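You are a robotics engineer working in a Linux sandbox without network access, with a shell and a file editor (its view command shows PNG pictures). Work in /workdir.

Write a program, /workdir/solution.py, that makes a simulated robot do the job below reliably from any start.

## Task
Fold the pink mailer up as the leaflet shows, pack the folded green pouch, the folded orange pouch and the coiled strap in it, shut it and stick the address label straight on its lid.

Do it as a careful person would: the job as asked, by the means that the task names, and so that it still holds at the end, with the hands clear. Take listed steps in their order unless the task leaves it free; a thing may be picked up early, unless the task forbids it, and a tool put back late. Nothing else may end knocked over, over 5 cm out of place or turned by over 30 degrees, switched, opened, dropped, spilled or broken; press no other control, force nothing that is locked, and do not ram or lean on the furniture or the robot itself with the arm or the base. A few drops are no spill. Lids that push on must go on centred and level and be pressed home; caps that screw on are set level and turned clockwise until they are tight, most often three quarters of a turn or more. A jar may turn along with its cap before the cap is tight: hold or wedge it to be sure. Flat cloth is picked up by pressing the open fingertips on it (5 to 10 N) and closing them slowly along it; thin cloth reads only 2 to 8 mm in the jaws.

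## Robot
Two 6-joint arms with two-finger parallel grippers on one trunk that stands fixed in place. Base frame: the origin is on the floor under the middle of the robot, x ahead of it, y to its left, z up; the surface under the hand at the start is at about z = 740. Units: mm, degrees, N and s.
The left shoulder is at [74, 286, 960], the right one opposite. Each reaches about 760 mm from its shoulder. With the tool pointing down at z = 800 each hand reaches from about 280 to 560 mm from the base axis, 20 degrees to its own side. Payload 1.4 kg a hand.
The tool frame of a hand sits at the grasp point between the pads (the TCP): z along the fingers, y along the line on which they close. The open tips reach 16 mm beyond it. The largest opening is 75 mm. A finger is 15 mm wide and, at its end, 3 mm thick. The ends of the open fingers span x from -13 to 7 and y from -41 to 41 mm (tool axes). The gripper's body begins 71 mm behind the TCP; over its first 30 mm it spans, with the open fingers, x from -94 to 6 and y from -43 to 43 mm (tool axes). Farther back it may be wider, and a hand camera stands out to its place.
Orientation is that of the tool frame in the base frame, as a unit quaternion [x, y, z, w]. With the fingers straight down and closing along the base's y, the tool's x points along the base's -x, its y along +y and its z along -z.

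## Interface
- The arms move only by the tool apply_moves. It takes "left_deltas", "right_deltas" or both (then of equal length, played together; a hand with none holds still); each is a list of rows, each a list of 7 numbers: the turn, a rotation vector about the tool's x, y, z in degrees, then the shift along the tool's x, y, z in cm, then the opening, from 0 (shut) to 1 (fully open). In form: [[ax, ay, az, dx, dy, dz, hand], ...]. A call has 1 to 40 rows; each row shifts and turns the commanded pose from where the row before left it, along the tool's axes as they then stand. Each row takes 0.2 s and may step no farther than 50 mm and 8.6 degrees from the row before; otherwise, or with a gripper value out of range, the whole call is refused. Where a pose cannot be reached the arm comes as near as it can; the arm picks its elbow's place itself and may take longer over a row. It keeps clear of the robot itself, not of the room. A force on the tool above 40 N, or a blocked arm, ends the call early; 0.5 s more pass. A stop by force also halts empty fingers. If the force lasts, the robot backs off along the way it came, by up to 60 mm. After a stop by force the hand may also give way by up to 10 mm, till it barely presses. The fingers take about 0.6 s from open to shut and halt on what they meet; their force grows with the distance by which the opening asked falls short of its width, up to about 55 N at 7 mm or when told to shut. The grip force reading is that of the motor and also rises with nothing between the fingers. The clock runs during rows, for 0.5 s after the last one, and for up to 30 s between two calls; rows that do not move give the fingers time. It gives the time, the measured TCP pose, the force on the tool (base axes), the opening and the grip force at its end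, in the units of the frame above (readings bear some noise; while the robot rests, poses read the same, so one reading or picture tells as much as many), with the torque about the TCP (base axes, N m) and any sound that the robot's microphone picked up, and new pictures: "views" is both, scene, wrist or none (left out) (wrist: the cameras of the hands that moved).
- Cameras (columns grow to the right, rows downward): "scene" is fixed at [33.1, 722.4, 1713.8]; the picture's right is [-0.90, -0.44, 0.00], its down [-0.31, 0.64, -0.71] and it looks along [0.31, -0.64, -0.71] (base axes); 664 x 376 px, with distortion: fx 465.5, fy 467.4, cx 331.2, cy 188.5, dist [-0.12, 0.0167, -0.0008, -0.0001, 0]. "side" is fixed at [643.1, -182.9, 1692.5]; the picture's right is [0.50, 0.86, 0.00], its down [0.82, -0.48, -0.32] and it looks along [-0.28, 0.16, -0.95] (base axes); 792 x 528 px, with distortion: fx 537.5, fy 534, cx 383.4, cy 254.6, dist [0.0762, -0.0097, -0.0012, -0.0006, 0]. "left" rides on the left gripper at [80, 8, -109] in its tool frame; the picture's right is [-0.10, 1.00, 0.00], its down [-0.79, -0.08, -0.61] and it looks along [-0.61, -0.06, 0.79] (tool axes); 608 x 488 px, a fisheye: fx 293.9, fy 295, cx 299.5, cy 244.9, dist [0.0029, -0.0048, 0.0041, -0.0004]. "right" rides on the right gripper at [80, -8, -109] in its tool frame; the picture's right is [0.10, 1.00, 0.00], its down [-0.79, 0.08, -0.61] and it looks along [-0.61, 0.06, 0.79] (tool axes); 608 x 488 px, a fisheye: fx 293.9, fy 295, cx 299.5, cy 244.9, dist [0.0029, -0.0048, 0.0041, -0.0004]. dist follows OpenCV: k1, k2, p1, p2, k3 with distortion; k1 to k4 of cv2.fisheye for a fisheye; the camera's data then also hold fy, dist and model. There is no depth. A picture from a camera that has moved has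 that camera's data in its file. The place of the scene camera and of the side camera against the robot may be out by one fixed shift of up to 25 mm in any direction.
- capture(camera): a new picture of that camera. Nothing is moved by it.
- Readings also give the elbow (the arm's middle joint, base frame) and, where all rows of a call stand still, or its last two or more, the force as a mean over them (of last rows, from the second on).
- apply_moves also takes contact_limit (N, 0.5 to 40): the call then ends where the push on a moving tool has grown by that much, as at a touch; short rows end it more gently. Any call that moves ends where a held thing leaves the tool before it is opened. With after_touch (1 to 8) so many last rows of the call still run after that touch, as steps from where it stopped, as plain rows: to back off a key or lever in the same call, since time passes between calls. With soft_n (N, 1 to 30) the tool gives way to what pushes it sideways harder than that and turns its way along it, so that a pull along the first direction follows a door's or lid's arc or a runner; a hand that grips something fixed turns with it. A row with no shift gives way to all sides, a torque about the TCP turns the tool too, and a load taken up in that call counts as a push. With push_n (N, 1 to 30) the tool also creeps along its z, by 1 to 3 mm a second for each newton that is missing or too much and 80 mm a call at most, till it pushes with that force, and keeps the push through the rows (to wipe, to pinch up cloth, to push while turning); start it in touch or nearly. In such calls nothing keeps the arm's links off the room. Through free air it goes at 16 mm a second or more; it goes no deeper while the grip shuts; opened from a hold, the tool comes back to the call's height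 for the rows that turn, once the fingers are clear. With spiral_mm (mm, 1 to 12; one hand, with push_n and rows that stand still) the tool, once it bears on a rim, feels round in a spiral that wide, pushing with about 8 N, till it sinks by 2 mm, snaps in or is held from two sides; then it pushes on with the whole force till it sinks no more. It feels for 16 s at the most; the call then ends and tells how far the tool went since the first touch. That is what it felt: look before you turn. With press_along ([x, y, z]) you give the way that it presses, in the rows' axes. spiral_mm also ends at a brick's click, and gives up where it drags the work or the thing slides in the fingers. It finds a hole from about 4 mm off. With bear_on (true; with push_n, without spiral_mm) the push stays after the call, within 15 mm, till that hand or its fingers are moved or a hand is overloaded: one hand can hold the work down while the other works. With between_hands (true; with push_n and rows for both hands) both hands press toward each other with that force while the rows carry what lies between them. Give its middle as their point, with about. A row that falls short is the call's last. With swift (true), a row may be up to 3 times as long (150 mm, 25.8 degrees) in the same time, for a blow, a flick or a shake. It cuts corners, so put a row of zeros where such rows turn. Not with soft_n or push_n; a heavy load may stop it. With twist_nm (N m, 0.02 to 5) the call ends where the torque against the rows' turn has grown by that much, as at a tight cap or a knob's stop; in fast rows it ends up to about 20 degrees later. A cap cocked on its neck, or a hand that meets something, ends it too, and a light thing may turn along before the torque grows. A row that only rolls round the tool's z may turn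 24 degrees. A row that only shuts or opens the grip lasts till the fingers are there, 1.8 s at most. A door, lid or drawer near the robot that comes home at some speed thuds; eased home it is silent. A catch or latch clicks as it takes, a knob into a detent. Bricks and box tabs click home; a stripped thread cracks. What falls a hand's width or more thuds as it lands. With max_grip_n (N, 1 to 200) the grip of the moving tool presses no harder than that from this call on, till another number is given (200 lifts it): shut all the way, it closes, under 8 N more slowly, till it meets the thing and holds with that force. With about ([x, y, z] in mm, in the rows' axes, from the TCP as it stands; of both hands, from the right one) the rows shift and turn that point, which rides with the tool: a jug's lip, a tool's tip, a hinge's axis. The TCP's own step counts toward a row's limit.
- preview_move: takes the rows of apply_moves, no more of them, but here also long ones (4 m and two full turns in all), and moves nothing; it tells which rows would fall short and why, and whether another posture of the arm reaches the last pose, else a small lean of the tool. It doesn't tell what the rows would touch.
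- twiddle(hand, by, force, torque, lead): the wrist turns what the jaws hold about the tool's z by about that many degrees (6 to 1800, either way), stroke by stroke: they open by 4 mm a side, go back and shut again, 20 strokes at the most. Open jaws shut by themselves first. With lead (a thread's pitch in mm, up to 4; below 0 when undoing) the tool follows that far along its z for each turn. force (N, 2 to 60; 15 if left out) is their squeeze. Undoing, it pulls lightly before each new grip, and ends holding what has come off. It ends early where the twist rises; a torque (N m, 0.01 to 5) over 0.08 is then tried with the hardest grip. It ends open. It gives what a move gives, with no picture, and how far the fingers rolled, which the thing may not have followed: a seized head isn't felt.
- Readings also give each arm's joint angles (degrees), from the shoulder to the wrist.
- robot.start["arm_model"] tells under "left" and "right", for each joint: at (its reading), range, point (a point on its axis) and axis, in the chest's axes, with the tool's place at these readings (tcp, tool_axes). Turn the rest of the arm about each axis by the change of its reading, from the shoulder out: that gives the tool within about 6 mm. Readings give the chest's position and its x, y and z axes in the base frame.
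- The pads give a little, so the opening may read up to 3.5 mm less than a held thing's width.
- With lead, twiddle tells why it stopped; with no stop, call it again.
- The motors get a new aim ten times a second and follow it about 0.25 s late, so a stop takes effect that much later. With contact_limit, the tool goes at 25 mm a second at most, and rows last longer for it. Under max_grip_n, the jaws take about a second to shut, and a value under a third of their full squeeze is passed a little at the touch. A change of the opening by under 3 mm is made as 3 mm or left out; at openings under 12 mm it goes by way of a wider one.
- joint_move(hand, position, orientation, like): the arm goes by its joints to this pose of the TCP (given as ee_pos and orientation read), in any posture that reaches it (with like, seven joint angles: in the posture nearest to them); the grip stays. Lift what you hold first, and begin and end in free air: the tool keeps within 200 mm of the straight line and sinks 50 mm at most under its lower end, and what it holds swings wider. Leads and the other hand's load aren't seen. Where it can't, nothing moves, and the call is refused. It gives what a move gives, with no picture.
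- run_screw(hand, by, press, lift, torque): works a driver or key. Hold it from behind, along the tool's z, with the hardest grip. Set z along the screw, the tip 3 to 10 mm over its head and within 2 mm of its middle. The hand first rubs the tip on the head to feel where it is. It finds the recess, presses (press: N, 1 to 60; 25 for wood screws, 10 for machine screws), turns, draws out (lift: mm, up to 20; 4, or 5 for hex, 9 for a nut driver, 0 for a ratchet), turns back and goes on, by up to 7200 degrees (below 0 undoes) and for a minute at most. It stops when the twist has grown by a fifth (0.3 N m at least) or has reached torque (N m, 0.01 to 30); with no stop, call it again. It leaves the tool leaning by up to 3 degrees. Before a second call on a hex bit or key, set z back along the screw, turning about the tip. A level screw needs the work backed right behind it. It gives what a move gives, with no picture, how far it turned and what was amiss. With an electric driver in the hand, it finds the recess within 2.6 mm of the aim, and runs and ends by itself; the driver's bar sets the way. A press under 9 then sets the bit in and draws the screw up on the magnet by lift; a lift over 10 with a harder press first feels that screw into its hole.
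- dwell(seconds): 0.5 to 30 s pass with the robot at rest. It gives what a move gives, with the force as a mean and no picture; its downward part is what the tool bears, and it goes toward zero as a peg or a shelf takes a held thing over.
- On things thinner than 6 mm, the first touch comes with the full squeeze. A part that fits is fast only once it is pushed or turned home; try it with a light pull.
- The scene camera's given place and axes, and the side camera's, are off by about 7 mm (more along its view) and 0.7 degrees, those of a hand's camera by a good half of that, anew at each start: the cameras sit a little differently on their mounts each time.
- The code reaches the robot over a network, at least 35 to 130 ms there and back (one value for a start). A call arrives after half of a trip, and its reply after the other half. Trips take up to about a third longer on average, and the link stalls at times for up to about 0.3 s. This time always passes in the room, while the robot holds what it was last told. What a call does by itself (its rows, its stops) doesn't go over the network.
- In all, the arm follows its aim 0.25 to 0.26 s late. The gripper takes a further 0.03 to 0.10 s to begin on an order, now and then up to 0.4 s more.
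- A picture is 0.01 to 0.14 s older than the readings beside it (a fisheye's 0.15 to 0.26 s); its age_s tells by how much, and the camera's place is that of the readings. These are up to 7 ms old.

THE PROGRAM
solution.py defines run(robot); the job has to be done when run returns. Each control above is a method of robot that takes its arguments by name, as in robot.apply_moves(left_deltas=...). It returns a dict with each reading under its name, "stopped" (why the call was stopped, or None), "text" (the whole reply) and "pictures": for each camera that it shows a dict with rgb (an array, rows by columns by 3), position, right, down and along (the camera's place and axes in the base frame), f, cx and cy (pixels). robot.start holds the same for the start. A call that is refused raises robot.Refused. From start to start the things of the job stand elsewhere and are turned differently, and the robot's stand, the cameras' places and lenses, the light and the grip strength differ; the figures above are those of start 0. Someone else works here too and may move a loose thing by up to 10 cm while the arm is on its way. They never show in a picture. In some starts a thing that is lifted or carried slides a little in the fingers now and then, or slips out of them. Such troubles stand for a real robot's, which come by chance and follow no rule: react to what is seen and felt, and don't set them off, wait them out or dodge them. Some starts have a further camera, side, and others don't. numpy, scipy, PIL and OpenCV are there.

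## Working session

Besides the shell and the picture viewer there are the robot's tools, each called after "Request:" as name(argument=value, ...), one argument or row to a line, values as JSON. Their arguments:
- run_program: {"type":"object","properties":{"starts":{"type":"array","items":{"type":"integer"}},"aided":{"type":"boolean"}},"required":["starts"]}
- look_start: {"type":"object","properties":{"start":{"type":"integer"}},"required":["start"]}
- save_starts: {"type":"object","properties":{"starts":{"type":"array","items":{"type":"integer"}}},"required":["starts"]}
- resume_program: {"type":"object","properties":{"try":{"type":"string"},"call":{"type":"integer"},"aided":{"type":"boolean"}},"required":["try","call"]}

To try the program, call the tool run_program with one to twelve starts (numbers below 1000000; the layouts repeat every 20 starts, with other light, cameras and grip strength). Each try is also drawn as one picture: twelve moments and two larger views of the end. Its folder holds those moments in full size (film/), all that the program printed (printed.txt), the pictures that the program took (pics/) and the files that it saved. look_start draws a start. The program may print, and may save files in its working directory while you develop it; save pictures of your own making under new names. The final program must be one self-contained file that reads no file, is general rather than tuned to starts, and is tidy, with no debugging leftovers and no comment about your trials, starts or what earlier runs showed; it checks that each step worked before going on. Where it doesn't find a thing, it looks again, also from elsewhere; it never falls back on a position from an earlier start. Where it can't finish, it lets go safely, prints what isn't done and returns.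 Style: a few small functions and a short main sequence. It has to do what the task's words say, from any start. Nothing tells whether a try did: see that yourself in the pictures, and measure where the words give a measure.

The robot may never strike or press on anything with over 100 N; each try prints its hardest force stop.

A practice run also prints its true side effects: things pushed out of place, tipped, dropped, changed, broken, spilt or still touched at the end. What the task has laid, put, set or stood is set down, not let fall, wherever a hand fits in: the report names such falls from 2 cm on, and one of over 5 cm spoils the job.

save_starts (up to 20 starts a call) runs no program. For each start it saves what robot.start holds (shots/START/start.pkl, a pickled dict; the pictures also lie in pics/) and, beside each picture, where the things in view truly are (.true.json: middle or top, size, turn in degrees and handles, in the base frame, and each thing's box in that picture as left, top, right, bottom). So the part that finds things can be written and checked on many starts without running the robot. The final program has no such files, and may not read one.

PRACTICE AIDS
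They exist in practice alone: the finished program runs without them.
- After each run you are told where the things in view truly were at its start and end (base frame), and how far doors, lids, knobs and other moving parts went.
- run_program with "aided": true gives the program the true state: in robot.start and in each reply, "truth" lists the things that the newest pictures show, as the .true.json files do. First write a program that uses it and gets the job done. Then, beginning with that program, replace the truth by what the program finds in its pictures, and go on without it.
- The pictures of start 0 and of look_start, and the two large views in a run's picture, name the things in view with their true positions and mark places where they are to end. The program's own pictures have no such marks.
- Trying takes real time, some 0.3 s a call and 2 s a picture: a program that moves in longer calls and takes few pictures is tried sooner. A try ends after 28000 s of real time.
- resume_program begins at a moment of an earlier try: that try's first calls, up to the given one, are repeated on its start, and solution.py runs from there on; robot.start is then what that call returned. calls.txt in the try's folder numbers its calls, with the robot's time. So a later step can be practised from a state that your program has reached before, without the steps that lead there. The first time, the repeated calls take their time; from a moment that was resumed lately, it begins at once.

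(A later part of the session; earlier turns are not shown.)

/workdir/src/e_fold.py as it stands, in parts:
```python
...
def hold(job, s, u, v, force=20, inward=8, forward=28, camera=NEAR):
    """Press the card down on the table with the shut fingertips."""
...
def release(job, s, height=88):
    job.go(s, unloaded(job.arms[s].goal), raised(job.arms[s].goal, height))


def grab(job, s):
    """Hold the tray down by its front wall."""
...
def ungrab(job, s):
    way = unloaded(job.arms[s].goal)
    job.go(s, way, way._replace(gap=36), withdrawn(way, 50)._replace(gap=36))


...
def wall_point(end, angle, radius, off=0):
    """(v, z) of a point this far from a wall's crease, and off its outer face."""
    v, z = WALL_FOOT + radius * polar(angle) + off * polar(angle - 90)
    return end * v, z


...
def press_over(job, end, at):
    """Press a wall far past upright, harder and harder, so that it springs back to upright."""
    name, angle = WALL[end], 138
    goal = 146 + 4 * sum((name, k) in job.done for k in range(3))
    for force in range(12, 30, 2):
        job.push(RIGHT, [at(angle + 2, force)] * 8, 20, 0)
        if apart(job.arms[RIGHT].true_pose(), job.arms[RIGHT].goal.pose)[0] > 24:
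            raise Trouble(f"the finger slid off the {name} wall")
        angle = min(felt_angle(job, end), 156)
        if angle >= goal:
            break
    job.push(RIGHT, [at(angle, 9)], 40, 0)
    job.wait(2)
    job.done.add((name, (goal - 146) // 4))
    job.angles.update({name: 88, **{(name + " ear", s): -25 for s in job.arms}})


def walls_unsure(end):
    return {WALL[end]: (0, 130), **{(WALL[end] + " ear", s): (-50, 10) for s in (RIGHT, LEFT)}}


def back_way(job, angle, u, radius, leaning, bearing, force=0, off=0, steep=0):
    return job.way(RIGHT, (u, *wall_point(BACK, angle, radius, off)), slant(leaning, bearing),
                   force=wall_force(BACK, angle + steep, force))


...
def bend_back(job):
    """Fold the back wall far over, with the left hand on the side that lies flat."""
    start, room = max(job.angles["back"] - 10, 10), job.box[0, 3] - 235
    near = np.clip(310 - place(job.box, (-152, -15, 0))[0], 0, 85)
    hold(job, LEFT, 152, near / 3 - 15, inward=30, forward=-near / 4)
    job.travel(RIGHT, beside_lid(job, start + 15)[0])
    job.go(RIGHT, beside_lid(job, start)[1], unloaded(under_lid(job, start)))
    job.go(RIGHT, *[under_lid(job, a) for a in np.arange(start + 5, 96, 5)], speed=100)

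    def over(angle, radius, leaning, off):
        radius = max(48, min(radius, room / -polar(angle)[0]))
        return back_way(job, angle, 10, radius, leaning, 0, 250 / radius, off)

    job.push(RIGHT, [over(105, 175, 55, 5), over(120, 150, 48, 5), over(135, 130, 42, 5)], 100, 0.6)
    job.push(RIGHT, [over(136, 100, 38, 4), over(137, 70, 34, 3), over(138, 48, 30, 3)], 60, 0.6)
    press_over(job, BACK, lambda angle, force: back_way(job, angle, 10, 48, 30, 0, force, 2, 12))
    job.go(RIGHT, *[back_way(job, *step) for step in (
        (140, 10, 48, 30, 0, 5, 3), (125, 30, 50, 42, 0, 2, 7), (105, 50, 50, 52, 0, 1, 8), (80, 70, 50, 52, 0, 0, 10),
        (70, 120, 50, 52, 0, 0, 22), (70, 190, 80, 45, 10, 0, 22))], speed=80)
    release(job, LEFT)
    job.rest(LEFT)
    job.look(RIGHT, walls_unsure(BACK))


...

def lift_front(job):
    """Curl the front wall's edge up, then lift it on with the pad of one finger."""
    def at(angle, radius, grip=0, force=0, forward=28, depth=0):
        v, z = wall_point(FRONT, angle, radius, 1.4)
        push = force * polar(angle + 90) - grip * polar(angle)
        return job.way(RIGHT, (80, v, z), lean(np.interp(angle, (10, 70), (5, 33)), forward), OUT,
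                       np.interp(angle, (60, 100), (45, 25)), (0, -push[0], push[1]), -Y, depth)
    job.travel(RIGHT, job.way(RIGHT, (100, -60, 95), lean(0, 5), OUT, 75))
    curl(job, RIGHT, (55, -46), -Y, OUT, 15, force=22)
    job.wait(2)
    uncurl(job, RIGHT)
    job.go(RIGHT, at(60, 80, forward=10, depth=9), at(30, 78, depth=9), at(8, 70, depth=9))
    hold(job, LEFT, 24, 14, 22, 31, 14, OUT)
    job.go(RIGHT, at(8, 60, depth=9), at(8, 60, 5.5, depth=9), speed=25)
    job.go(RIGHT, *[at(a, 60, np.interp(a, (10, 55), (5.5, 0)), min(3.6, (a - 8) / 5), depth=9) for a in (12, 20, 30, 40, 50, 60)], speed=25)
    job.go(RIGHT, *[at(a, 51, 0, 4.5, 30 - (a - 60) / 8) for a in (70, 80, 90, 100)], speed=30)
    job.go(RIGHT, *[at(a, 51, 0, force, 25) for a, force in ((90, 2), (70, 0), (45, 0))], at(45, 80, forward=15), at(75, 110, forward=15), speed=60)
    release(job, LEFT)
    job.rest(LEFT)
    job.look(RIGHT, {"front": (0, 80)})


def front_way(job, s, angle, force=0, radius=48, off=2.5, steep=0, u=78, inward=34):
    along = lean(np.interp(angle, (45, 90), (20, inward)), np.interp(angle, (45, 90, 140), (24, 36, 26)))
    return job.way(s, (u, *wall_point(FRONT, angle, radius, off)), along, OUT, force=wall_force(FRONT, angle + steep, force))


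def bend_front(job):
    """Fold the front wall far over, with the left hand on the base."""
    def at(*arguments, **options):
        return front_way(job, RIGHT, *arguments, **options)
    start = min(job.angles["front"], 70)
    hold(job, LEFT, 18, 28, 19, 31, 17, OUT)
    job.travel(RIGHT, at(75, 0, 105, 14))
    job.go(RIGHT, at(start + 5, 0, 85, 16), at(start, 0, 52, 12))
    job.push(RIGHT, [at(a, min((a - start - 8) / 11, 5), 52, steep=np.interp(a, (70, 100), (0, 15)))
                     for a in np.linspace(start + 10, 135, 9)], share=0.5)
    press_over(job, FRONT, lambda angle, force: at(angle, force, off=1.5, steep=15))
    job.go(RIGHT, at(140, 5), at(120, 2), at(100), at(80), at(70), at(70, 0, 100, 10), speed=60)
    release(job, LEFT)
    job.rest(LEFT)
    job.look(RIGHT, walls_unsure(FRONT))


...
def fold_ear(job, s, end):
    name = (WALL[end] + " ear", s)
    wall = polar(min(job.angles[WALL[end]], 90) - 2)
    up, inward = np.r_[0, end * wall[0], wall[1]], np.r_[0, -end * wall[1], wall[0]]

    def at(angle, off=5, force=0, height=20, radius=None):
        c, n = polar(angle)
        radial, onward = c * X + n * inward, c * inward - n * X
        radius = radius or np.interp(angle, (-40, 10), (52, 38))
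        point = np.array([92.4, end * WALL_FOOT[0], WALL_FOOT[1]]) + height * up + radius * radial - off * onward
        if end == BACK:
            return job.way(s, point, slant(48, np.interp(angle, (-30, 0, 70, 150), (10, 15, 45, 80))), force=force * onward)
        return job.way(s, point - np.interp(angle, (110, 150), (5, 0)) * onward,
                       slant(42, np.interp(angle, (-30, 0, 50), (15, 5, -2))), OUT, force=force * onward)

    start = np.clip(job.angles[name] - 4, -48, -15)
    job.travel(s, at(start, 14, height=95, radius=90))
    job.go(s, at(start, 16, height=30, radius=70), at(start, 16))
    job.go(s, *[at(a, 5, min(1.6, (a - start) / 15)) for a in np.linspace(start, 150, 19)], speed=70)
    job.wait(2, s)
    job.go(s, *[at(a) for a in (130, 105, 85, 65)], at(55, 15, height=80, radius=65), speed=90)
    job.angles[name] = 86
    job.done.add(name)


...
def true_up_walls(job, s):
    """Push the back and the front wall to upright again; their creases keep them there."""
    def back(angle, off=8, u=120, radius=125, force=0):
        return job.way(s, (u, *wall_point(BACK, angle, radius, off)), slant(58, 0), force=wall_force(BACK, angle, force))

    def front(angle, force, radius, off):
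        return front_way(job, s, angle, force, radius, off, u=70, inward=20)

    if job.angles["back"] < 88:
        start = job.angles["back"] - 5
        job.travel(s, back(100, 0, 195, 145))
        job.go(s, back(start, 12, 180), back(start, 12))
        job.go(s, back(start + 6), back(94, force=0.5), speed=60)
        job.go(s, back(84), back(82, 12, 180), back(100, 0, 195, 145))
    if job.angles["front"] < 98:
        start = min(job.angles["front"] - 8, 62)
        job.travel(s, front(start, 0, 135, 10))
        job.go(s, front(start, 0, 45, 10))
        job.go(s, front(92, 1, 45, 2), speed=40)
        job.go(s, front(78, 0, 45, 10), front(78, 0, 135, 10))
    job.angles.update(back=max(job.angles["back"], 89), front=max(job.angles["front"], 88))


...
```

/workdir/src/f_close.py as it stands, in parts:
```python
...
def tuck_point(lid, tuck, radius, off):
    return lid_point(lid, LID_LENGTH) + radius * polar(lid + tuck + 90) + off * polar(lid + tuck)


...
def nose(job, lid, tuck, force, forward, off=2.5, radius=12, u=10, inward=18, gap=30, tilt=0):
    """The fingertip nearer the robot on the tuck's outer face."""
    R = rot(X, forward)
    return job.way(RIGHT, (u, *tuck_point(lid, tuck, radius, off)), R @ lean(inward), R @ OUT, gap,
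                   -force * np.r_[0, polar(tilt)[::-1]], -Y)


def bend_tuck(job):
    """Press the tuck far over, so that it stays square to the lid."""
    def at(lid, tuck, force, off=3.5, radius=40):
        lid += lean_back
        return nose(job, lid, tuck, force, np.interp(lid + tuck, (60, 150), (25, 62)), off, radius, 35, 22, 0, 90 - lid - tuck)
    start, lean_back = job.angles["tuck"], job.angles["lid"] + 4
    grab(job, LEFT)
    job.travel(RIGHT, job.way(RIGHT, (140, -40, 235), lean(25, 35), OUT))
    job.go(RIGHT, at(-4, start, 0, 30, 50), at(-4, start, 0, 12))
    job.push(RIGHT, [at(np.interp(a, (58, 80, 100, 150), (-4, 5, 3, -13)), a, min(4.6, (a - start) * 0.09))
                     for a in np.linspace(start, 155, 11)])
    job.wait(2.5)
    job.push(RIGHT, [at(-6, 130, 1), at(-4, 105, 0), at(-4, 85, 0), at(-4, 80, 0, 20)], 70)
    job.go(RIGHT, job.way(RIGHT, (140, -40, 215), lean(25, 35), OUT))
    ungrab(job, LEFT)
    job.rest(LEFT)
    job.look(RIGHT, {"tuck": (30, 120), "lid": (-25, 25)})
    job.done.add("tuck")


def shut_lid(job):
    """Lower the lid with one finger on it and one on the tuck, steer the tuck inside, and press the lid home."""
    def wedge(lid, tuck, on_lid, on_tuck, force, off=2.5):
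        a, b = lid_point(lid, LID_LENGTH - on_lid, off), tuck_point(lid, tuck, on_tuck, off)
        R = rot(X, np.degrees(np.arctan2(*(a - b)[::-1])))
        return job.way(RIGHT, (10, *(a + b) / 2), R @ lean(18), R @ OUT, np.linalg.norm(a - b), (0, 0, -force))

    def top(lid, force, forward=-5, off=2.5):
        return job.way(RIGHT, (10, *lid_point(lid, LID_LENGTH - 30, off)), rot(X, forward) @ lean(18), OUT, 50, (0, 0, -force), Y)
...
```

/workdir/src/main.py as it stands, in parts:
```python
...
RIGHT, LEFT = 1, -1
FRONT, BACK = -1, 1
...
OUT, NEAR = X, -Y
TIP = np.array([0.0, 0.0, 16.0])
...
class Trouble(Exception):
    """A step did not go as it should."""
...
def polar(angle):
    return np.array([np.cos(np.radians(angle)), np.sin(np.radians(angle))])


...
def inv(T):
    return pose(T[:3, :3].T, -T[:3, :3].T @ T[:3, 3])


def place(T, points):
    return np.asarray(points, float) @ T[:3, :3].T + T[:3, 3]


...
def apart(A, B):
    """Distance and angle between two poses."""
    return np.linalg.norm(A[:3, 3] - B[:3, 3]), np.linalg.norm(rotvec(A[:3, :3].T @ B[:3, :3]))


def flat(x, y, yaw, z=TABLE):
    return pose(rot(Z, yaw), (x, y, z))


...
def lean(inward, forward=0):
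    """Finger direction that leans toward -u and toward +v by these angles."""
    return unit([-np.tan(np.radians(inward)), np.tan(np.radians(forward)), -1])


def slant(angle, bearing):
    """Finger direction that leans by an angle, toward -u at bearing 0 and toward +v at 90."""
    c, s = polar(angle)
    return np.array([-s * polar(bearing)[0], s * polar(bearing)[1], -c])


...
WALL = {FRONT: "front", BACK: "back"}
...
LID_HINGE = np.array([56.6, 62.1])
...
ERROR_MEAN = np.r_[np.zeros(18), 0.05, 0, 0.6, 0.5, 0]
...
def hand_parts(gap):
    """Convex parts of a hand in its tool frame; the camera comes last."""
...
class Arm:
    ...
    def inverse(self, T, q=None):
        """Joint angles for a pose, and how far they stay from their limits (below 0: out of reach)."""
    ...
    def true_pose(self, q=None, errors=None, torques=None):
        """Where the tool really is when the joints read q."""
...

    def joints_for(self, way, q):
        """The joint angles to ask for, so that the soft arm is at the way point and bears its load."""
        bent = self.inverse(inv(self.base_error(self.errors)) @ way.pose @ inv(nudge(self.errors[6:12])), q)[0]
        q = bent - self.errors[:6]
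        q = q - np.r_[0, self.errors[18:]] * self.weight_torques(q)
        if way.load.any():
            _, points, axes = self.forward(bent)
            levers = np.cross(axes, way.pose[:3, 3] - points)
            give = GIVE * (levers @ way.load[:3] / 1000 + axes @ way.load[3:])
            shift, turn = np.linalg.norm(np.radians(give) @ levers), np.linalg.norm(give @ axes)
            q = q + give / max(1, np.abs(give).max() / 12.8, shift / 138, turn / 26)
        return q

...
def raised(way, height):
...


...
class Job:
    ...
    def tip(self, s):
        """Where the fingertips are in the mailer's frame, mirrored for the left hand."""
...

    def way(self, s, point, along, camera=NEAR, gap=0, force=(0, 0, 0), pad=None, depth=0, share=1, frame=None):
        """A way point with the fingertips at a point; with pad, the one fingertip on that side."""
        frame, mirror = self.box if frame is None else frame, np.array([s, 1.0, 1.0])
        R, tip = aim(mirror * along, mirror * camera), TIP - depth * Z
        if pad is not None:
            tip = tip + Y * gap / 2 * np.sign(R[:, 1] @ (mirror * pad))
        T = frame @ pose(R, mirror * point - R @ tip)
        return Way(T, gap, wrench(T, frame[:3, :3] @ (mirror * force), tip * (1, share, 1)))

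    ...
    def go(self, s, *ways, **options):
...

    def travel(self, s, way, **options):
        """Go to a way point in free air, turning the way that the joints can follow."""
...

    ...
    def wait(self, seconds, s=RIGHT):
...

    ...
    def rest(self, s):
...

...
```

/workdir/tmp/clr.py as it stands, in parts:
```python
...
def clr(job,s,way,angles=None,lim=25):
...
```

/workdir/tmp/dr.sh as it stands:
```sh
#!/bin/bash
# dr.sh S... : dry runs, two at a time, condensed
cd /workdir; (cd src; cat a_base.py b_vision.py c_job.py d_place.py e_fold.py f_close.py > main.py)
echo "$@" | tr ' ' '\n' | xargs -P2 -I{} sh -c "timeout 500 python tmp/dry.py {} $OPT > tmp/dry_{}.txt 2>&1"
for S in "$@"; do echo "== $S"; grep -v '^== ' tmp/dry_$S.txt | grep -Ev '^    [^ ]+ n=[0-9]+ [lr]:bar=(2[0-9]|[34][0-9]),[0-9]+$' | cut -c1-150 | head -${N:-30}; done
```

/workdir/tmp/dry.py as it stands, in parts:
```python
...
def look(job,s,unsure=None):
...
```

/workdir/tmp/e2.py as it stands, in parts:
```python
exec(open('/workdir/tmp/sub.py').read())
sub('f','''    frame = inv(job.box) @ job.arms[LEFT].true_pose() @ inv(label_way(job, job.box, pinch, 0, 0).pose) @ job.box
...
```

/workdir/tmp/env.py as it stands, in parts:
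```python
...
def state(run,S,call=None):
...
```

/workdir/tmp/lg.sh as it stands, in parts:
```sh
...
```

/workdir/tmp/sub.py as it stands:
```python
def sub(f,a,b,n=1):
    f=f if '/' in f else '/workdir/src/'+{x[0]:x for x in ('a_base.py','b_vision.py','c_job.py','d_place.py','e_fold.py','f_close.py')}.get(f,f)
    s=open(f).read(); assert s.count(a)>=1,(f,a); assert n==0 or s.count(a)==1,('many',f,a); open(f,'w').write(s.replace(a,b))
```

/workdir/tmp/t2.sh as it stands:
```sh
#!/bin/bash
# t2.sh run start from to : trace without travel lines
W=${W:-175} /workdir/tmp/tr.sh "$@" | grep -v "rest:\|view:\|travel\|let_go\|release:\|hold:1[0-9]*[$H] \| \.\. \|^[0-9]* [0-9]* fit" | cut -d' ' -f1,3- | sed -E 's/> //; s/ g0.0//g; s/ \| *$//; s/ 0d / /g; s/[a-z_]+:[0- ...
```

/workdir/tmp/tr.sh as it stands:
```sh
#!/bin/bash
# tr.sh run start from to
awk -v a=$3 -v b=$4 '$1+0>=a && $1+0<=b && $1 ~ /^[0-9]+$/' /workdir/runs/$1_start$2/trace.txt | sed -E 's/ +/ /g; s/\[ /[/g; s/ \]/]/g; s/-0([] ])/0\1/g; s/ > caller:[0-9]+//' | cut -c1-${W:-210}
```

```bash
cd /workdir; for S in 10 13 14 18; do echo "== $S"; a=$(grep -m1 CREASE_TUCK runs/082_start$S/log.txt | awk '{print $1}'); W=200 bash tmp/t2.sh 082 $S $((a+5)) $((a+34)) | grep -v "hold:\|wait\|grab:" | sed -E 's/\| l [^|]*//' | head -15; done; a=$(grep -m1 SHUT_LID runs/082_start18/log.txt | awk '{print $1}'); W=200 bash tmp/t2.sh 082 18 $a $((a+12))
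```

```text
== 10
509 crease_tuck:1741 | r [61 55 207] e[3 3 5] 1d F[0 -1 2] g60.0
510 crease_tuck:1742 | r [61 51 205] e[3 -1 2] 1d F[0 -2 2] g2.6 | tuck=16 lid=1 box=(428, -20, -83, 0)
511 crease_tuck:1744 | r [62 78 166] e[4 0 2] F[1 -4 2] g2.6 | tuck=104 lid=-19 box=(429, -20, -83, 0)
513 crease_tuck:1746 | r [60 3 212] e[2 3 2] F[-1 2 0] g39.7 | tuck=57
514 crease_tuck:1749 | r [142 -50 228] e[2 0 -2] F[0 -1 -1] | lid=-6
520 look (418,-29,-84) err(8,-12,-1) lid=-6 tuck=61[57] Lwing=96
520 BEND_TUCK
526 bend_tuck:1770 | r [39 43 208] e[4 1 4] 1d F[0 -1 1]
527 bend_tuck:1771 | r [38 70 161] e[3 14 21] 4d F[0 -1 4] | tuck=116 front=89 lid=-18
529 bend_tuck:1774 | r [38 35 202] e[3 0 1] F[1 -3 -1] | tuck=67 front=90 lid=-4
530 bend_tuck:1775 | r [145 -40 215] e[5 0 0] F[0 3 0] | back=90
535 look (422,-29,-84) err(9,-12,-1) lid=-3 tuck=72[67]
535 SHUT_LID
537 shut_lid:1795 | r [15 70 199] e[5 -1 0] 1d F[2 -3 -2] g29.9
== 13
546 crease_tuck:1741 | r [59 52 202] e[1 1 0] F[0 0 0] g59.3
547 crease_tuck:1742 | r [58 48 198] e[0 -4 -5] 2d F[0 -1 1] g2.6 | tuck=13 lid=2
548 crease_tuck:1744 | r [59 78 168] e[1 0 3] F[2 -3 3] g2.6 | tuck=100 lid=-15 box=(419, 12, -81, 0)
550 crease_tuck:1746 | r [59 4 208] e[1 3 -2] F[0 2 -1] g39.5 | tuck=55
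551 crease_tuck:1749 | r [140 -50 224] e[0 0 -6] 1d F[1 -3 -1] | lid=-1
556 look (407,11,-82) err(-0,-12,-1) tuck=59[55] Lwing=101
556 BEND_TUCK
562 bend_tuck:1770 | r [37 37 205] e[2 4 1] F[-1 3 0]
563 bend_tuck:1771 | r [38 65 162] e[3 14 22] 5d F[1 -3 4] | tuck=116 front=89 lid=-14
565 bend_tuck:1774 | r [35 26 197] e[0 1 -2] F[0 0 -2] | tuck=66 lid=2
566 bend_tuck:1775 | r [139 -36 214] e[-1 4 -1] F[-1 2 0] | back=90
571 look (409,11,-82) err(-1,-11,0) lid=4 tuck=65 Lwing=106[98]
571 BEND_TUCK
== 14
513 crease_tuck:1741 | r [59 52 203] e[1 1 1] 1d F[-1 -1 1] g59.4
514 crease_tuck:1742 | r [58 52 204] e[0 1 2] 1d F[1 -1 2] g3.0 | tuck=17
515 crease_tuck:1744 | r [59 77 166] e[1 0 1] F[0 -4 3] g2.7 | tuck=102 lid=-18 Lbe=89 box=(426, 7, -85, 0)
517 crease_tuck:1746 | r [59 3 208] e[1 2 -2] F[-1 1 -1] g39.7 | tuck=56 Lbe=90
518 crease_tuck:1749 | r [140 -50 225] e[0 0 -5] 1d F[0 -1 -1] | lid=-6
523 look (410,8,-84) err(-2,-16,1) lid=-6 tuck=59[56] Lwing=96
523 BEND_TUCK
529 bend_tuck:1770 | r [37 46 206] e[2 2 1] 1d F[0 0 1]
530 bend_tuck:1771 | r [38 65 151] e[3 8 12] 3d F[0 -3 5] | tuck=132 lid=-16
532 bend_tuck:1774 | r [36 36 201] e[1 0 -1] 1d F[0 -1 0] | tuck=75 lid=-4
533 bend_tuck:1775 | r [141 -40 213] e[1 0 -2] 1d F[-2 2 2]
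538 look (412,8,-85) err(-2,-16,0) lid=-4 tuck=75
538 SHUT_LID
540 shut_lid:1795 | r [11 72 199] e[1 -1 1] F[3 -4 -1] g29.7
541 shut_lid:1796 | r [12 26 168] e[2 5 0] 1d F[0 0 4] g29.7 | tuck=96 lid=16 back=91
== 18
500 crease_tuck:1741 | r [57 51 204] e[-1 -2 2] F[2 -3 0] g59.4
501 crease_tuck:1742 | r [57 46 200] e[-1 -7 -2] 1d F[0 -1 0] g2.5 | tuck=14 lid=2 box=(393, 32, -82, 0)
502 crease_tuck:1744 | r [56 77 164] e[-2 -1 0] F[0 -5 2] g2.5 | tuck=101 lid=-17 Lbe=89
504 crease_tuck:1746 | r [56 3 211] e[-2 1 0] 1d F[0 2 -1] g39.5 | tuck=56 Lbe=90
505 crease_tuck:1749 | r [139 -51 225] e[-1 -1 -5] F[-1 -2 -2] | lid=-4 box=(394, 32, -82, 0)
510 look (404,16,-84) err(18,8,-2) tuck=59[56] Lwing=95
510 BEND_TUCK
516 bend_tuck:1770 | r [34 38 205] e[-1 -1 1] 1d F[2 -1 0]
517 bend_tuck:1771 | r [35 62 155] e[0 8 15] 3d F[0 -2 4] | tuck=126 front=89 lid=-15
519 bend_tuck:1774 | r [34 29 198] e[-1 -2 -3] 1d F[2 -3 -1] | tuck=72 lid=-3
520 bend_tuck:1775 | r [137 -41 214] e[-3 -1 -1] F[-1 1 0]
525 look (404,16,-84) err(17,8,-2) lid=4 tuck=64[72]
525 BEND_TUCK
540 look (404,15,-84) err(17,10,-2) tuck=78[82] Lwing=98[93]
540 SHUT_LID
542 shut_lid:1795 | r [10 61 198] e[0 -2 1] 1d F[3 -4 -1] g30.0
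543 shut_lid:1796 | r [11 24 168] e[1 3 1] 2d F[1 -2 4] g30.2 | tuck=98 lid=7 back=91
544 shut_lid:1798 | r [11 -30 114] e[1 -2 -8] 1d F[0 -1 2] g33.3 | tuck=82 lid=54 box=(395, 32, -83, 0)
545 shut_lid:1803 | r [8 -27 116] e[-2 1 4] 1d F[-1 3 2] g58.0 | lid=46 box=(394, 32, -83, 0)
546 shut_lid:1804 | r [10 -28 93] e[0 -7 -7] 2d F[1 -1 1] g40.3 | tuck=106 lid=61 box=(397, 32, -82, 0)
547 shut_lid:1805 | r [10 -30 81] e[0 -1 -1] F[1 -1 2] g39.8 | tuck=110 lid=68
548 shut_lid:1806 | r [11 -34 71] e[1 1 -2] 1d F[2 -3 3] g38.1 | tuck=103 lid=76 box=(396, 32, -83, 0)
549 shut_lid:1807 | r [10 -45 78] e[0 1 -3] 1d F[1 -1 2] g49.8 | tuck=100 lid=78 box=(387, 30, -85, 0)
550 shut_lid:1808 | r [10 -47 66] e[0 2 -1] 1d F[-1 1 4] g49.8 | lid=90 tuck=90
551 shut_lid:1809 | r [10 -48 62] e[0 0 -5] 1d F[0 0 14] g49.6 | lid=91 tuck=88
552 wait:763 | r [11 -48 62] e[1 0 -5] 1d F[0 -1 13] g49.6
```

```bash
cd /workdir
grep -h "stations" runs/082_start*/log.txt | tr '\n' ';'; echo; bash tmp/lg.sh 082 60 8 | head -14 | cut -c1-120; cat tmp/dry.py
```

```text
 62    74 stations (335,-30,-90) (395,-45,-90); 61    68 stations (375,0,-90) (405,0,-90); 63    70 stations (335,-15,-90) (395,-30,-90); 65    74 stations (255,0,-90) (385,0,-90); 62    67 stations (335,0,-90) (395,0,-90); 64    72 stations (335,0,-90) (395,0,-90); 64    73 stations (325,-15,-90) (395,-30,-90); 63    74 stations (335,0,-90) (395,0,-90); 65    76 stations (335,0,-90) (395,0,-90); 63    70 stations (335,0,-90) (395,0,-90); 63    69 stations (335,-90,-90) (385,-105,-90); 66    77 stations (305,-135,-90) (385,-150,-90);
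== 8
66 77 stations (305,-135,-90) (385,-150,-90)
66 77 SET_ASIDE orange pouch
72 86 picked orange pouch 0.74 (218,-299,157) err(6,6,-0) (218,-299,157) (-16, 10, 0, 75) 45.6
78 93 SET_ASIDE green pouch
84 103 picked green pouch 0.72 (359,-289,100) err(-6,7,-3) (359,-289,100) (14, 10, 0, 75) 45.4
90 111 SET_ASIDE strap
96 121 picked strap 0.72 (225,-200,0) err(-3,-6,46) (225,-200,180) (-6, 0, 0, 75) 39.1
106 135 look (269,79,-107) err(3,-0,-1)
106 135 SLIDE_BLANK -> (302,-82,-94) err(5,-3,-1)
120 160 SLIDE_BLANK -> (303,-118,-90) err(4,-5,-1)
171 224 solve [0.8 0.6 1.9 1.1 0.8 0.9 0.9 1.2 0.6 2.2 0.6]
172 228 CURL_SIDE 1 -> (302,-118,-90) err(4,-6,-1) Rinn=10
182 250 CURL_SIDE -1 -> (302,-117,-90) err(4,-6,-1) Rinn=11 Linn=10
# dry run of src/main.py with stubbed vision: python tmp/dry.py START [hits]
exec(open('/workdir/tmp/env.py').read())
import traceback,inspect
from scipy.spatial import ConvexHull
from scipy.spatial.transform import Rotation as Rot
np.set_printoptions(precision=0,suppress=True,linewidth=200)
S=int(sys.argv[1]); HITS='hits' in sys.argv; VERB='v' in sys.argv
st=pickle.load(open(f'shots/{S}/start.pkl','rb')); TR={}
for f in glob.glob(f'shots/{S}/pics/*.true.json'): TR.update({t['name']:t for t in json.load(open(f))['things']})
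NM={"green pouch": "folded green pouch", "orange pouch": "folded orange pouch", "strap": "coiled strap", "label": "address label", "mailer": "pink mailer"}
W={k:flat(*TR[n]['centre'][:2],TR[n]['yaw']) for k,n in NM.items()}
RUN=[int(f[5:8]) for f in sorted(glob.glob(f'runs/*_start{S}/state000.pkl')) if len(glob.glob(f[:-7]+'*.pkl'))>2]
SJ=surveyed(RUN[0],S) if RUN else None
if SJ: W=dict(SJ.things,mailer=SJ.box)
def where():
    n=[f"{f.name}:{f.lineno}" for f in traceback.extract_stack() if f.filename=='main' and f.name not in('call','play','move','go','push','until','run','<lambda>','<genexpr>')]
    return '>'.join(n[1:][-3:] or n)
def stack(): return [f.name for f in traceback.extract_stack()]
class Fake:
    class Refused(Exception): pass
    def __init__(s):
        s.start=st; s.A={h:Arm(st,k) for h,k in(('right',1),('left',-1))}; s.t=0; s.n=0
    def reply(s,**k):
        r=dict(text='',stopped=None,time_s=s.t,**k); s.n+=1
        for h,a in s.A.items():
            r[h+'_ee_pos']=a.command[:3,3]; r[h+'_orientation']=Rot.from_matrix(a.command[:3,:3]).as_quat(); r[h+'_joint angles']=np.insert(a.joints,2,0); r[h+'_finger_gap']=a.gap; r[h+'_ft_force']=np.zeros(3)
        return r
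    def apply_moves(s,**k):
        for h,a in s.A.items():
            rows=k.get(h+'_deltas')
            if not rows: continue
            assert len(rows)<=40; n=len(rows)
            for r in rows:
                assert np.linalg.norm(r[:3])<8.6 and np.linalg.norm(r[3:6])<5,r
                a.command=a.command@pose(rot(np.array(r[:3]),1),np.array(r[3:6])*10); a.gap=r[6]*75
            a.joints=a.inverse(a.command,a.joints)[0]
        s.t+=n*.2+.6; r=s.reply()
        if 'roll_side' in stack(): r['text']='heard: click, click'
        return r
    def capture(s,camera): s.t+=.1; return s.reply(pictures={camera:st['pictures'][camera]})
    def joint_move(s,**k): return s.reply()
def grid(poly,step=4):
    P=np.array(poly,float); lo,hi=P.min(0),P.max(0)
    out=[(u,v,CARD/2) for u in np.arange(lo[0],hi[0],step) for v in np.arange(lo[1],hi[1],step) if cv2.pointPolygonTest(P.astype(np.float32),(u,v),False)>0]
    return np.vstack([out,rim(poly,3,CARD/2)])
GRID={n:grid(p[3]) for n,p in PANELS.items()}
def cyl(a,b,r,n=10):
    a,b=np.array(a,float),np.array(b,float); d=unit(b-a); e=unit(np.cross(d,[.3,.5,.8])); f=np.cross(d,e)
    return [p+r*(np.cos(t)*e+np.sin(t)*f) for p in(a,b) for t in np.arange(n)*2*np.pi/n]
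def parts(arm,q,T,gap):
    g=gap/2; H={}
    for s in(1,-1):
        H[f'tip{s:+d}']=block((-6,7),(s*g,s*(g+2.8)),(16,))+block((-33,7),(s*g,s*(g+7)),(-9,))
        H[f'fin{s:+d}']=block((-33,7),(s*g,s*(g+7)),(-9,))+block((-94,7),(s*g,s*(g+27)),(-50,-62))
    H['body']=block((-94,7),(-48,48),(-65,-101)); H['neck']=cyl((-44,0,-100),(-44,0,-166),32)
    H['cam']=block((62,105),(-25,25),(-100,-135)); H['stalk']=block((0,70),(-15,15),(-112,-130))
    H={k:place(T,v) for k,v in H.items()}
    F,P,A=arm.forward(q); E=T@inv(F); P=place(E,P); A=A@E[:3,:3].T; o=place(T,[-44,0,-166])
    d=unit(P[4]-o); H['wrist']=np.array(cyl(o-30*d,o+92*d,30)); H['fore']=np.array(cyl(P[3],P[2],36))
    return H
def hull_gap(A,B):
    D=(A[:,None]-B[None]).reshape(-1,3); x=D[np.argmin((D**2).sum(1))]; best=-99
    for _ in range(40):
        n=np.linalg.norm(x)
        if n<.05: break
        d=D@x/n; s=D[d.argmin()]; best=max(best,d.min())
        if n-best<.5: break
        e=s-x; x=x+e*np.clip(-x@e/(e@e),0,1)
    return max(best,-1)
def near(A,B,lim=20):
    best=(99,'')
    for k1,V1 in A.items():
        for k2,V2 in B.items():
            if (V1.min(0)-V2.max(0)).max()<lim and (V2.min(0)-V1.max(0)).max()<lim: best=min(best,(round(hull_gap(V1,V2)),k1+'|'+k2))
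    return best
REC=[]; jf=Arm.joints_for
def joints_for(arm,way,q):
    out=jf(arm,way,q); REC.append((arm.side,way,out)); return out
Arm.joints_for=joints_for; mv=Job.move
def move(job,routes,*a,**k):
    REC.clear(); now={s:(arm.goal,arm.joints) for s,arm in job.arms.items()}; mv(job,routes,*a,**k); bad={}; n=len(routes); N=len(REC)//n
    def note(key,v,lim,*more):
        if v<lim: bad[key]=min(bad.get(key,(999,)),(round(v),*more))
    for i in range(N):
        for s,way,q in REC[i*n:i*n+n]:
            arm=job.arms[s]; now[s]=(way,q); m=np.minimum(q-arm.limits[:,0],arm.limits[:,1]-q)
            note(arm.name[0]+':ik',m.min(),4,f'j{m.argmin()}',i)
            if apart(arm.forward(q)[0],way.pose)[0]>25 and not way.load.any(): note(arm.name[0]+':far',-1,0,i)
        if i%2 and i<N-1: continue
        H={s:parts(job.arms[s],q,w.pose,w.gap) for s,(w,q) in now.items()}
        for s in routes:
            h='lr'[s>0]; V=np.vstack(list(H[s].values())); note(h+':bar',np.hypot(np.maximum(V[:,0]-110,0),np.maximum(np.abs(V[:,2]-890)-30,0)).min(),45,i); note(h+':pole',np.hypot(V[:,0],V[:,1]).min(),120,i)
            for p in('body','cam','wrist','fore'): note(h+':table',H[s][p][:,2].min()-740,10 if VERB else 3,p,i)
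            v,key=near(H[s],{'feeder':place(W['label'],block((-60,60),(-16,102),(0,75)))}); note(h+':feeder',v,8,key,i)
            if job.table is not None and job.table.obstacles is not None:
                O=job.table.obstacles[:-len(job.table.feeder)]
                O=O[np.linalg.norm(O[:,None]-job.table.feeder[None],axis=2).min(1)>90]
                if len(O): low=V[V[:,2]<900]; low=low-X*(low[:,2:]-740)*.3; len(low) and note(h+':leaflet',np.linalg.norm(low[:,None,:2]-O[None,::3,:2],axis=2).min(),12,i)
            if HITS and job.box is not None:
                F=panel_frames(job.angles)
                for p,V in H[s].items():
                    if p[:3]=='tip' and 'travel' not in stack(): continue
                    V=place(inv(job.box),V); lo,hi=V.min(0)-12,V.max(0)+12; eq=None
                    for name,G in GRID.items():
                        P=place(F[name],G); P=P[((P>lo)&(P<hi)).all(1)]
                        if len(P):
                            eq=ConvexHull(V).equations if eq is None else eq
                            note(h+':'+(name if isinstance(name,str) else 'LR'[name[1]>0]+name[0]),(P@eq[:,:3].T+eq[:,3]).max(1).min()-1.35,(1 if p[:3] in('fin',) and 'travel' not in stack() else 7),p,i)
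        v,key=near(H[1],H[-1]); note('ARMS',v,14 if VERB else 4,key,i)
    if bad and 'wait' not in stack(): print('   ',where(),f'n={N}',' '.join(f"{k}={','.join(map(str,v))}" for k,v in bad.items()))
Job.move=move
EXPECT={'prop_side':lambda j,s:{('outer',s):45,('top',s):5,('inner',s):12},'curl_side':lambda j,s:{('inner',s):10},'lift_back':lambda j,s:{'back':35},'lift_front':lambda j,s:{'front':42},'shove':lambda j,s:{'back':82},'crease_tuck':lambda j,s:{'tuck':58},'bend_tuck':lambda j,s:{'tuck':82},'fold_ears':lambda j,s:{'back':80,'front':78}}
def look(job,s,unsure=None):
    job.rest(s); job.view(s)
    for n in stack():
        if n in EXPECT: job.angles.update(EXPECT[n](job,s))
Job.look=look
Job.view=lambda job,s:(job.wait(.2,s),job.call('capture',camera=job.arms[s].name))[1] and None
Job.fixed_views=lambda job:[]
def gap(job,s):
    n=stack(); fr=[f for f in inspect.stack(0) if f.function in('holds','pack_item')]
    if 'curl' in n: return 66
    if 'grab' in n or 'crease_tuck' in n or 'roll_side' in n: return 2.2
    if fr: return 2*ITEMS[fr[0].frame.f_locals['name']].half_size[1]-2
    return job.arms[s].gap
Job.gap=gap
fa=felt_angle
felt_angle=lambda job,end:fa(job,end)*0+150
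Arm.true_pose0=Arm.true_pose
def tp(arm,q=None,*a):
    return arm.goal.pose if q is None and hasattr(arm,'goal') else arm.true_pose0(q,*a)
Arm.true_pose=tp
def find(name,views,plane,radius,*a):
    n=stack()
    if 'label_in_hand' in n or 'label_is_on' in n: return .6,plane
    if 'set_aside' in n or 'pack_item' in n: return .6,plane
    return .6,W[name]
find_exactly=lambda name,views,plane,radius:find(name,views,plane,radius)
def calibrate(job):
    for s,count in ((RIGHT,5),(LEFT,5),(RIGHT,1)):
        park(job,-s); ways=viewpoints(job,s,count)
        if len(ways)<count: print('    viewpoints',s,len(ways))
        for way in ways: job.travel(s,way); job.view(s)
    job.sightings+=[0]*11
T0=Table
def Table(views,box,things):
    if SJ: return SJ.table
    A={a.name:a for a in(Arm(st,1),Arm(st,-1))}; V=[]
    for cam,p in st['pictures'].items():
        V.append(View(p,camera_pose(p),[x for h,a in A.items() for x in (a.solids(75)[2:-2] if h==cam else a.solids(75))]))
    return T0(V,box,things)
fake=Fake()
for name in """choose_stations pick set_aside slide_blank curl_side lift_back bend_back shove lift_front bend_front fold_ears prop_side roll_side seat_side pack_item fold_wing crease_tuck bend_tuck shut_lid push_mailer stick_label""".split():
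    def mk(f,name):
        def g(job,*a,**k):
            if VERB or name in('set_aside','slide_blank','push_mailer'): print(f'{fake.t:4.0f} {fake.n}',name,*[x for x in a if isinstance(x,(int,str))],xyy(job.box))
            out=f(job,*a,**k)
            if name=='choose_stations': print('stations',*map(xyy,job.stations))
            if name=='pick' and VERB: print('   grip',xyy(out[0]),tuple(out[1]))
            if name=='set_aside': print('   ->',xyy(job.things[a[0]]))
            return out
        return g
    if name in globals(): globals()[name]=mk(globals()[name],name)
print('== start',S,{k:xyy(v) for k,v in W.items()}); t0=time.time(); run(fake); print('time',round(fake.t),'calls',fake.n,'cpu',round(time.time()-t0))
```

```bash
cd /workdir; cat > tmp/ear1.py <<'E'
exec(open('/workdir/tmp/env.py').read()); exec(open('/workdir/tmp/clr.py').read())
job=state(82,15,314)[0]
for a in job.arms.values(): a.errors=ERROR_MEAN
rng=np.random.default_rng(0)
def samples():
    P=[]
    for z in np.arange(16,-62,-2.):
        x0=np.interp(z,(-70,-50,-9,16),(-94,-94,-33,-7)); t=np.interp(z,(-70,-50,-9,16),(28,28,7,3))
        for x in np.linspace(x0,7,8):
            P+=[(x,t,z),(x,-t,z)]
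    return np.array(P)
SP=samples(); EAR=np.float32([(u-92.4,v-56.6) for u,v in [(92.4,59.5),(140,59.5),(144,63.5),(144,99.5),(120,113),(92.4,115)]])
def ear_way(s,end,angle,along,cam,radius=38,height=20,off=5,wall=87):
    w=polar(wall); up,inward=np.r_[0,end*w[0],w[1]],np.r_[0,-end*w[1],w[0]]
    c,n=polar(angle); radial,onward=c*X+n*inward,c*inward-n*X
    o=np.array([92.4,end*56.6,1.35]); way=job.way(s,o+height*up+radius*radial-off*onward,along,cam)
    P=place(inv(job.box)@way.pose,SP)*(s,1,1)-o; r,h,d=P@radial,P@up,P@onward
    ins=np.array([cv2.pointPolygonTest(EAR,(float(a),float(b)),True)>-2 for a,b in zip(r,h)])
    low=d[ins&(h<height+9)].max(); hi=ins&(h>height+22)
    return way,(low-d[hi].max() if hi.any() else 99),low
if __name__=='__main__':
  for sl in (42,46):
   for a in (-15,0,15,30,50,70,90,120,150):
    line=f"{sl} a={a:4d}:"
    for b in (-2,5,15,25,35,45):
        way,lead,low=ear_way(RIGHT,FRONT,a,slant(sl,b),OUT)
        ms=[]
        for y in (0,-120):
            job.box=flat(395,y,-90); ms+=[round(job.arms[s].inverse(ear_way(s,FRONT,a,slant(sl,b),OUT)[0].pose)[1]) for s in (1,-1)]
        job.box=flat(395,0,-90); V=place(way.pose,np.vstack(hand_parts(0)))
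        line+=f" | b{b} {lead:.0f} z{V[-8:,2].min()-740:.0f} m{ms[0]},{ms[2]}"
    print(line)
E
python tmp/ear1.py
```

```text
42 a= -15: | b-2 -4 z36 m38,17 | b5 -1 z35 m32,17 | b15 1 z35 m24,17 | b25 3 z38 m18,19 | b35 4 z44 m14,11 | b45 7 z51 m12,5
42 a=   0: | b-2 -5 z36 m41,17 | b5 -2 z36 m34,16 | b15 1 z35 m26,17 | b25 4 z39 m20,19 | b35 6 z45 m16,13 | b45 9 z52 m14,7
42 a=  15: | b-2 -5 z37 m43,18 | b5 -3 z36 m37,17 | b15 1 z36 m29,17 | b25 3 z39 m22,20 | b35 5 z45 m18,16 | b45 6 z52 m16,9
42 a=  30: | b-2 -5 z37 m46,18 | b5 -3 z37 m39,18 | b15 0 z37 m31,19 | b25 2 z40 m25,21 | b35 3 z46 m20,18 | b45 3 z53 m18,12
42 a=  50: | b-2 -4 z38 m48,21 | b5 -3 z37 m42,20 | b15 -1 z37 m34,21 | b25 0 z40 m28,23 | b35 0 z46 m23,20 | b45 -0 z54 m21,14
42 a=  70: | b-2 -3 z38 m48,23 | b5 -2 z38 m45,23 | b15 -2 z38 m37,24 | b25 -2 z41 m30,26 | b35 -3 z47 m26,21 | b45 -6 z54 m24,16
42 a=  90: | b-2 -2 z39 m48,26 | b5 -2 z38 m47,26 | b15 -3 z38 m38,28 | b25 -5 z41 m32,29 | b35 -10 z47 m28,22 | b45 -16 z54 m26,17
42 a= 120: | b-2 -2 z38 m49,31 | b5 -3 z38 m47,31 | b15 -7 z38 m39,33 | b25 -11 z41 m34,28 | b35 -17 z47 m30,21 | b45 -24 z54 m29,17
42 a= 150: | b-2 -1 z38 m50,35 | b5 -4 z37 m45,36 | b15 -8 z37 m38,33 | b25 -12 z40 m33,25 | b35 -20 z46 m30,19 | b45 -25 z53 m29,15
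46 a= -15: | b-2 -5 z25 m37,14 | b5 -2 z24 m30,12 | b15 2 z24 m21,13 | b25 4 z28 m15,16 | b35 7 z35 m10,9 | b45 8 z43 m9,2
46 a=   0: | b-2 -3 z25 m40,13 | b5 -1 z24 m33,12 | b15 1 z25 m24,12 | b25 5 z29 m17,15 | b35 9 z36 m12,11 | b45 10 z44 m10,4
46 a=  15: | b-2 -5 z26 m43,14 | b5 -2 z25 m35,13 | b15 1 z25 m26,13 | b25 4 z29 m19,16 | b35 7 z36 m14,13 | b45 8 z44 m12,7
46 a=  30: | b-2 -4 z26 m43,15 | b5 -2 z25 m38,14 | b15 1 z26 m29,14 | b25 3 z30 m21,17 | b35 5 z37 m17,15 | b45 5 z45 m14,9
46 a=  50: | b-2 -3 z27 m43,17 | b5 -1 z26 m41,16 | b15 1 z26 m32,17 | b25 1 z31 m24,20 | b35 2 z37 m20,17 | b45 1 z45 m17,11
46 a=  70: | b-2 -1 z27 m44,20 | b5 -1 z26 m43,20 | b15 -0 z27 m34,21 | b25 -0 z31 m27,23 | b35 -1 z38 m22,19 | b45 -4 z46 m20,13
46 a=  90: | b-2 -0 z28 m44,23 | b5 -0 z27 m45,23 | b15 -1 z27 m36,24 | b25 -3 z31 m29,27 | b35 -8 z38 m25,19 | b45 -14 z46 m23,14
46 a= 120: | b-2 -0 z27 m45,28 | b5 -2 z27 m45,29 | b15 -6 z27 m36,30 | b25 -10 z31 m30,25 | b35 -19 z38 m26,18 | b45 -27 z46 m25,13
46 a= 150: | b-2 -0 z27 m46,33 | b5 -3 z26 m43,33 | b15 -8 z26 m35,31 | b25 -14 z30 m29,22 | b35 -23 z37 m26,16 | b45 -31 z45 m25,11
```

```bash
cd /workdir; cat > tmp/e13a.py <<'E'
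exec(open('/workdir/tmp/sub.py').read())
sub('a','shift / 138','shift / 120')
s=open('/workdir/src/e_fold.py').read()
a=s.index('def lift_front(job):'); b=s.index('def front_way(')
c=s.index('def bend_front(job):')
front_way=s[b:c]
new='''def lift_front(job):
    """The left hand tips the mailer back by its lid, so that the right one can get under the front wall and lift it."""
    def on_lid(tipped):
        return job.way(LEFT, (25, *wall_point(BACK, job.angles["back"] - tipped, 135, -3)), lean(20, 40), OUT)

    def under(angle, force=0, out=0, press=0):
        v, z = wall_point(FRONT, angle, 60) + (7 - out, -21)
        push = force * (polar(angle + 90) - 0.7 * polar(angle))
        return job.way(RIGHT, (55, v, z), lean(25, 36), OUT, force=(0, -push[0], push[1] - press))

    start = max(21, job.angles["front"])
    job.travel(RIGHT, raised(under(start, out=40), 70))
    job.travel(LEFT, on_lid(-22))
    job.go(LEFT, on_lid(-6))
    job.go(LEFT, on_lid(10), speed=40)
    job.go(RIGHT, under(start, out=40))
    job.go(RIGHT, under(start, out=20), under(start, press=2), speed=40)
    job.go(LEFT, on_lid(-6), on_lid(-22), speed=50)
    hold(job, LEFT, 24, 2, 18, 26, 12, OUT)
    job.push(RIGHT, [under(a, 3.2) for a in np.linspace(start + 4, 55, 4)], 30, 0.5)
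    job.push(RIGHT, [front_way(job, RIGHT, a, 4.5, 44, u=55) for a in (70, 80, 90)], 30, 0.5)
    job.push(RIGHT, [front_way(job, RIGHT, a, force, radius, off, u=55)
                     for a, force, radius, off in ((80, 2, 44, 3), (60, 0, 44, 3), (45, 0, 50, 12), (70, 0, 105, 16))], 60, 0.5)
    release(job, LEFT)
    job.rest(LEFT)
    job.look(RIGHT, {"front": (0, 80)})


'''
s=s[:a]+front_way+new+s[c:]
open('/workdir/src/e_fold.py','w').write(s)
sub('e','return {WALL[end]: (0, 130),','return {WALL[end]: (0, 98),')
sub('e','''    def over(angle, radius, leaning, off):
        radius = max(48, min(radius, room / -polar(angle)[0]))
        return back_way(job, angle, 10, radius, leaning, 0, 250 / radius, off)
''','''    def over(angle, radius, leaning, off, steep=0):
        radius = max(48, min(radius, room / -polar(angle)[0]))
        return back_way(job, angle, 10, radius, leaning, 0, 250 / radius, off, steep)
''')
sub('e','[over(136, 100, 38, 4), over(137, 70, 34, 3), over(138, 48, 30, 3)]','[over(134, 100, 38, 4, 25), over(134, 70, 34, 3, 30), over(134, 45, 30, 3, 30)]')
sub('e','def at(angle, off=5, force=0, height=20, radius=None):','def at(angle, off=5, force=0, height=18, radius=None):')
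sub('e','slant(42, np.interp(angle, (-30, 0, 50), (15, 5, -2))), OUT','slant(46, np.interp(angle, (30, 55, 90), (30, 18, -2))), OUT')
sub('e','''    job.go(s, *[at(a, 5, min(1.6, (a - start) / 15)) for a in np.linspace(start, 150, 19)], speed=70)
    job.wait(2, s)
''','''    for angles in (np.linspace(start, 65, 10), np.linspace(75, 150, 9)):
        job.go(s, *[at(a, 5, min(1.6, (a - start) / 15)) for a in angles], speed=70)
        if job.lag(s) > 22:
            raise Trouble(f"the {name[0]} is stuck")
    job.wait(2, s)
''')
sub('e','if apart(job.arms[RIGHT].true_pose(), job.arms[RIGHT].goal.pose)[0] > 24:','if job.lag(RIGHT) > 26:')
sub('c','''    def way(self, s, point''','''    def lag(self, s):
        """How far the fingertips are from where they should be."""
        return np.linalg.norm(place(self.arms[s].true_pose(), TIP) - place(self.arms[s].goal.pose, TIP))

    def way(self, s, point''')
sub('e','''    if job.angles["front"] < 98:
        start = min(job.angles["front"] - 8, 62)
        job.travel(s, front(start, 0, 135, 10))
        job.go(s, front(start, 0, 45, 10))
        job.go(s, front(92, 1, 45, 2), speed=40)
        job.go(s, front(78, 0, 45, 10), front(78, 0, 135, 10))
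    job.angles.update(back=max(job.angles["back"], 89), front=max(job.angles["front"], 88))
''','''    job.travel(s, front(62, 0, 135, 10))
    job.go(s, front(62, 0, 45, 10))
    job.go(s, front(92, 1, 45, 2), speed=40)
    job.go(s, front(78, 0, 45, 10), front(78, 0, 135, 10))
    job.angles.update(back=89, front=88)
''')
s=open('/workdir/src/f_close.py').read()
a=s.index('def bend_tuck(job):'); b=s.index('def shut_lid(job):')
new='''def felt_tuck(job, radius):
    """The tuck's angle, from how near to the lid's hinge the fingertip on it has come."""
    angles = np.arange(60, 175)
    reach = [np.linalg.norm(tuck_point(0, a, radius, 3.5) - LID_HINGE) for a in angles]
    return angles[np.argmin(np.abs(reach - np.linalg.norm(job.tip(RIGHT)[1:] - LID_HINGE)))]


def bend_tuck(job):
    """Press the tuck far over, harder and harder, so that it springs back to square with the lid."""
    def at(lid, tuck, force, off=3.5, radius=40):
        lid += lean_back
        return nose(job, lid, tuck, force, np.interp(lid + tuck, (60, 150), (25, 62)), off, radius, 35, 22, 0, max(90 - lid - tuck, -22))
    start, lean_back = job.angles["tuck"], job.angles["lid"] + 4
    grab(job, LEFT)
    job.travel(RIGHT, job.way(RIGHT, (140, -40, 235), lean(25, 35), OUT))
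    job.go(RIGHT, at(-4, start, 0, 30, 50), at(-4, start, 0, 12))
    job.push(RIGHT, [at(np.interp(a, (58, 80, 100, 150), (-4, 5, 3, -10)), a, min(4.6, (a - start) * 0.09))
                     for a in np.linspace(start, 150, 11)])
    for force in np.arange(5.5, 12):
        job.push(RIGHT, [at(-10, 152, force)] * 4)
        if felt_tuck(job, 40) > 146:
            job.done.add("tuck")
            break
    job.wait(1.5)
    job.push(RIGHT, [at(-6, 130, 1), at(-4, 105, 0), at(-4, 85, 0), at(-4, 80, 0, 20)], 70)
    job.go(RIGHT, job.way(RIGHT, (140, -40, 215), lean(25, 35), OUT))
    ungrab(job, LEFT)
    job.rest(LEFT)
    job.look(RIGHT, {"tuck": (30, 120), "lid": (-25, 25)})


'''
open('/workdir/src/f_close.py','w').write(s[:a]+new+s[b:])
E
python tmp/e13a.py; sed -i "s/^fa=felt_angle/fa=felt_angle; felt_tuck=lambda job,r:150/" tmp/dry.py; OPT="hits" N=70 bash tmp/dr.sh 14 | grep -i "lift_front\|fold_ear\|bend_tuck\|Stop\|time\|Error"
```

```text
    print('== start',S,{k:xyy(v) for k,v in W.items()}); t0=time.time(); run(fake); print('time',round(fake.t),'calls',fake.n,'cpu',round(time.time()-
  File "main", line 1465, in lift_front
ValueError: too many values to unpack (expected 2)
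```

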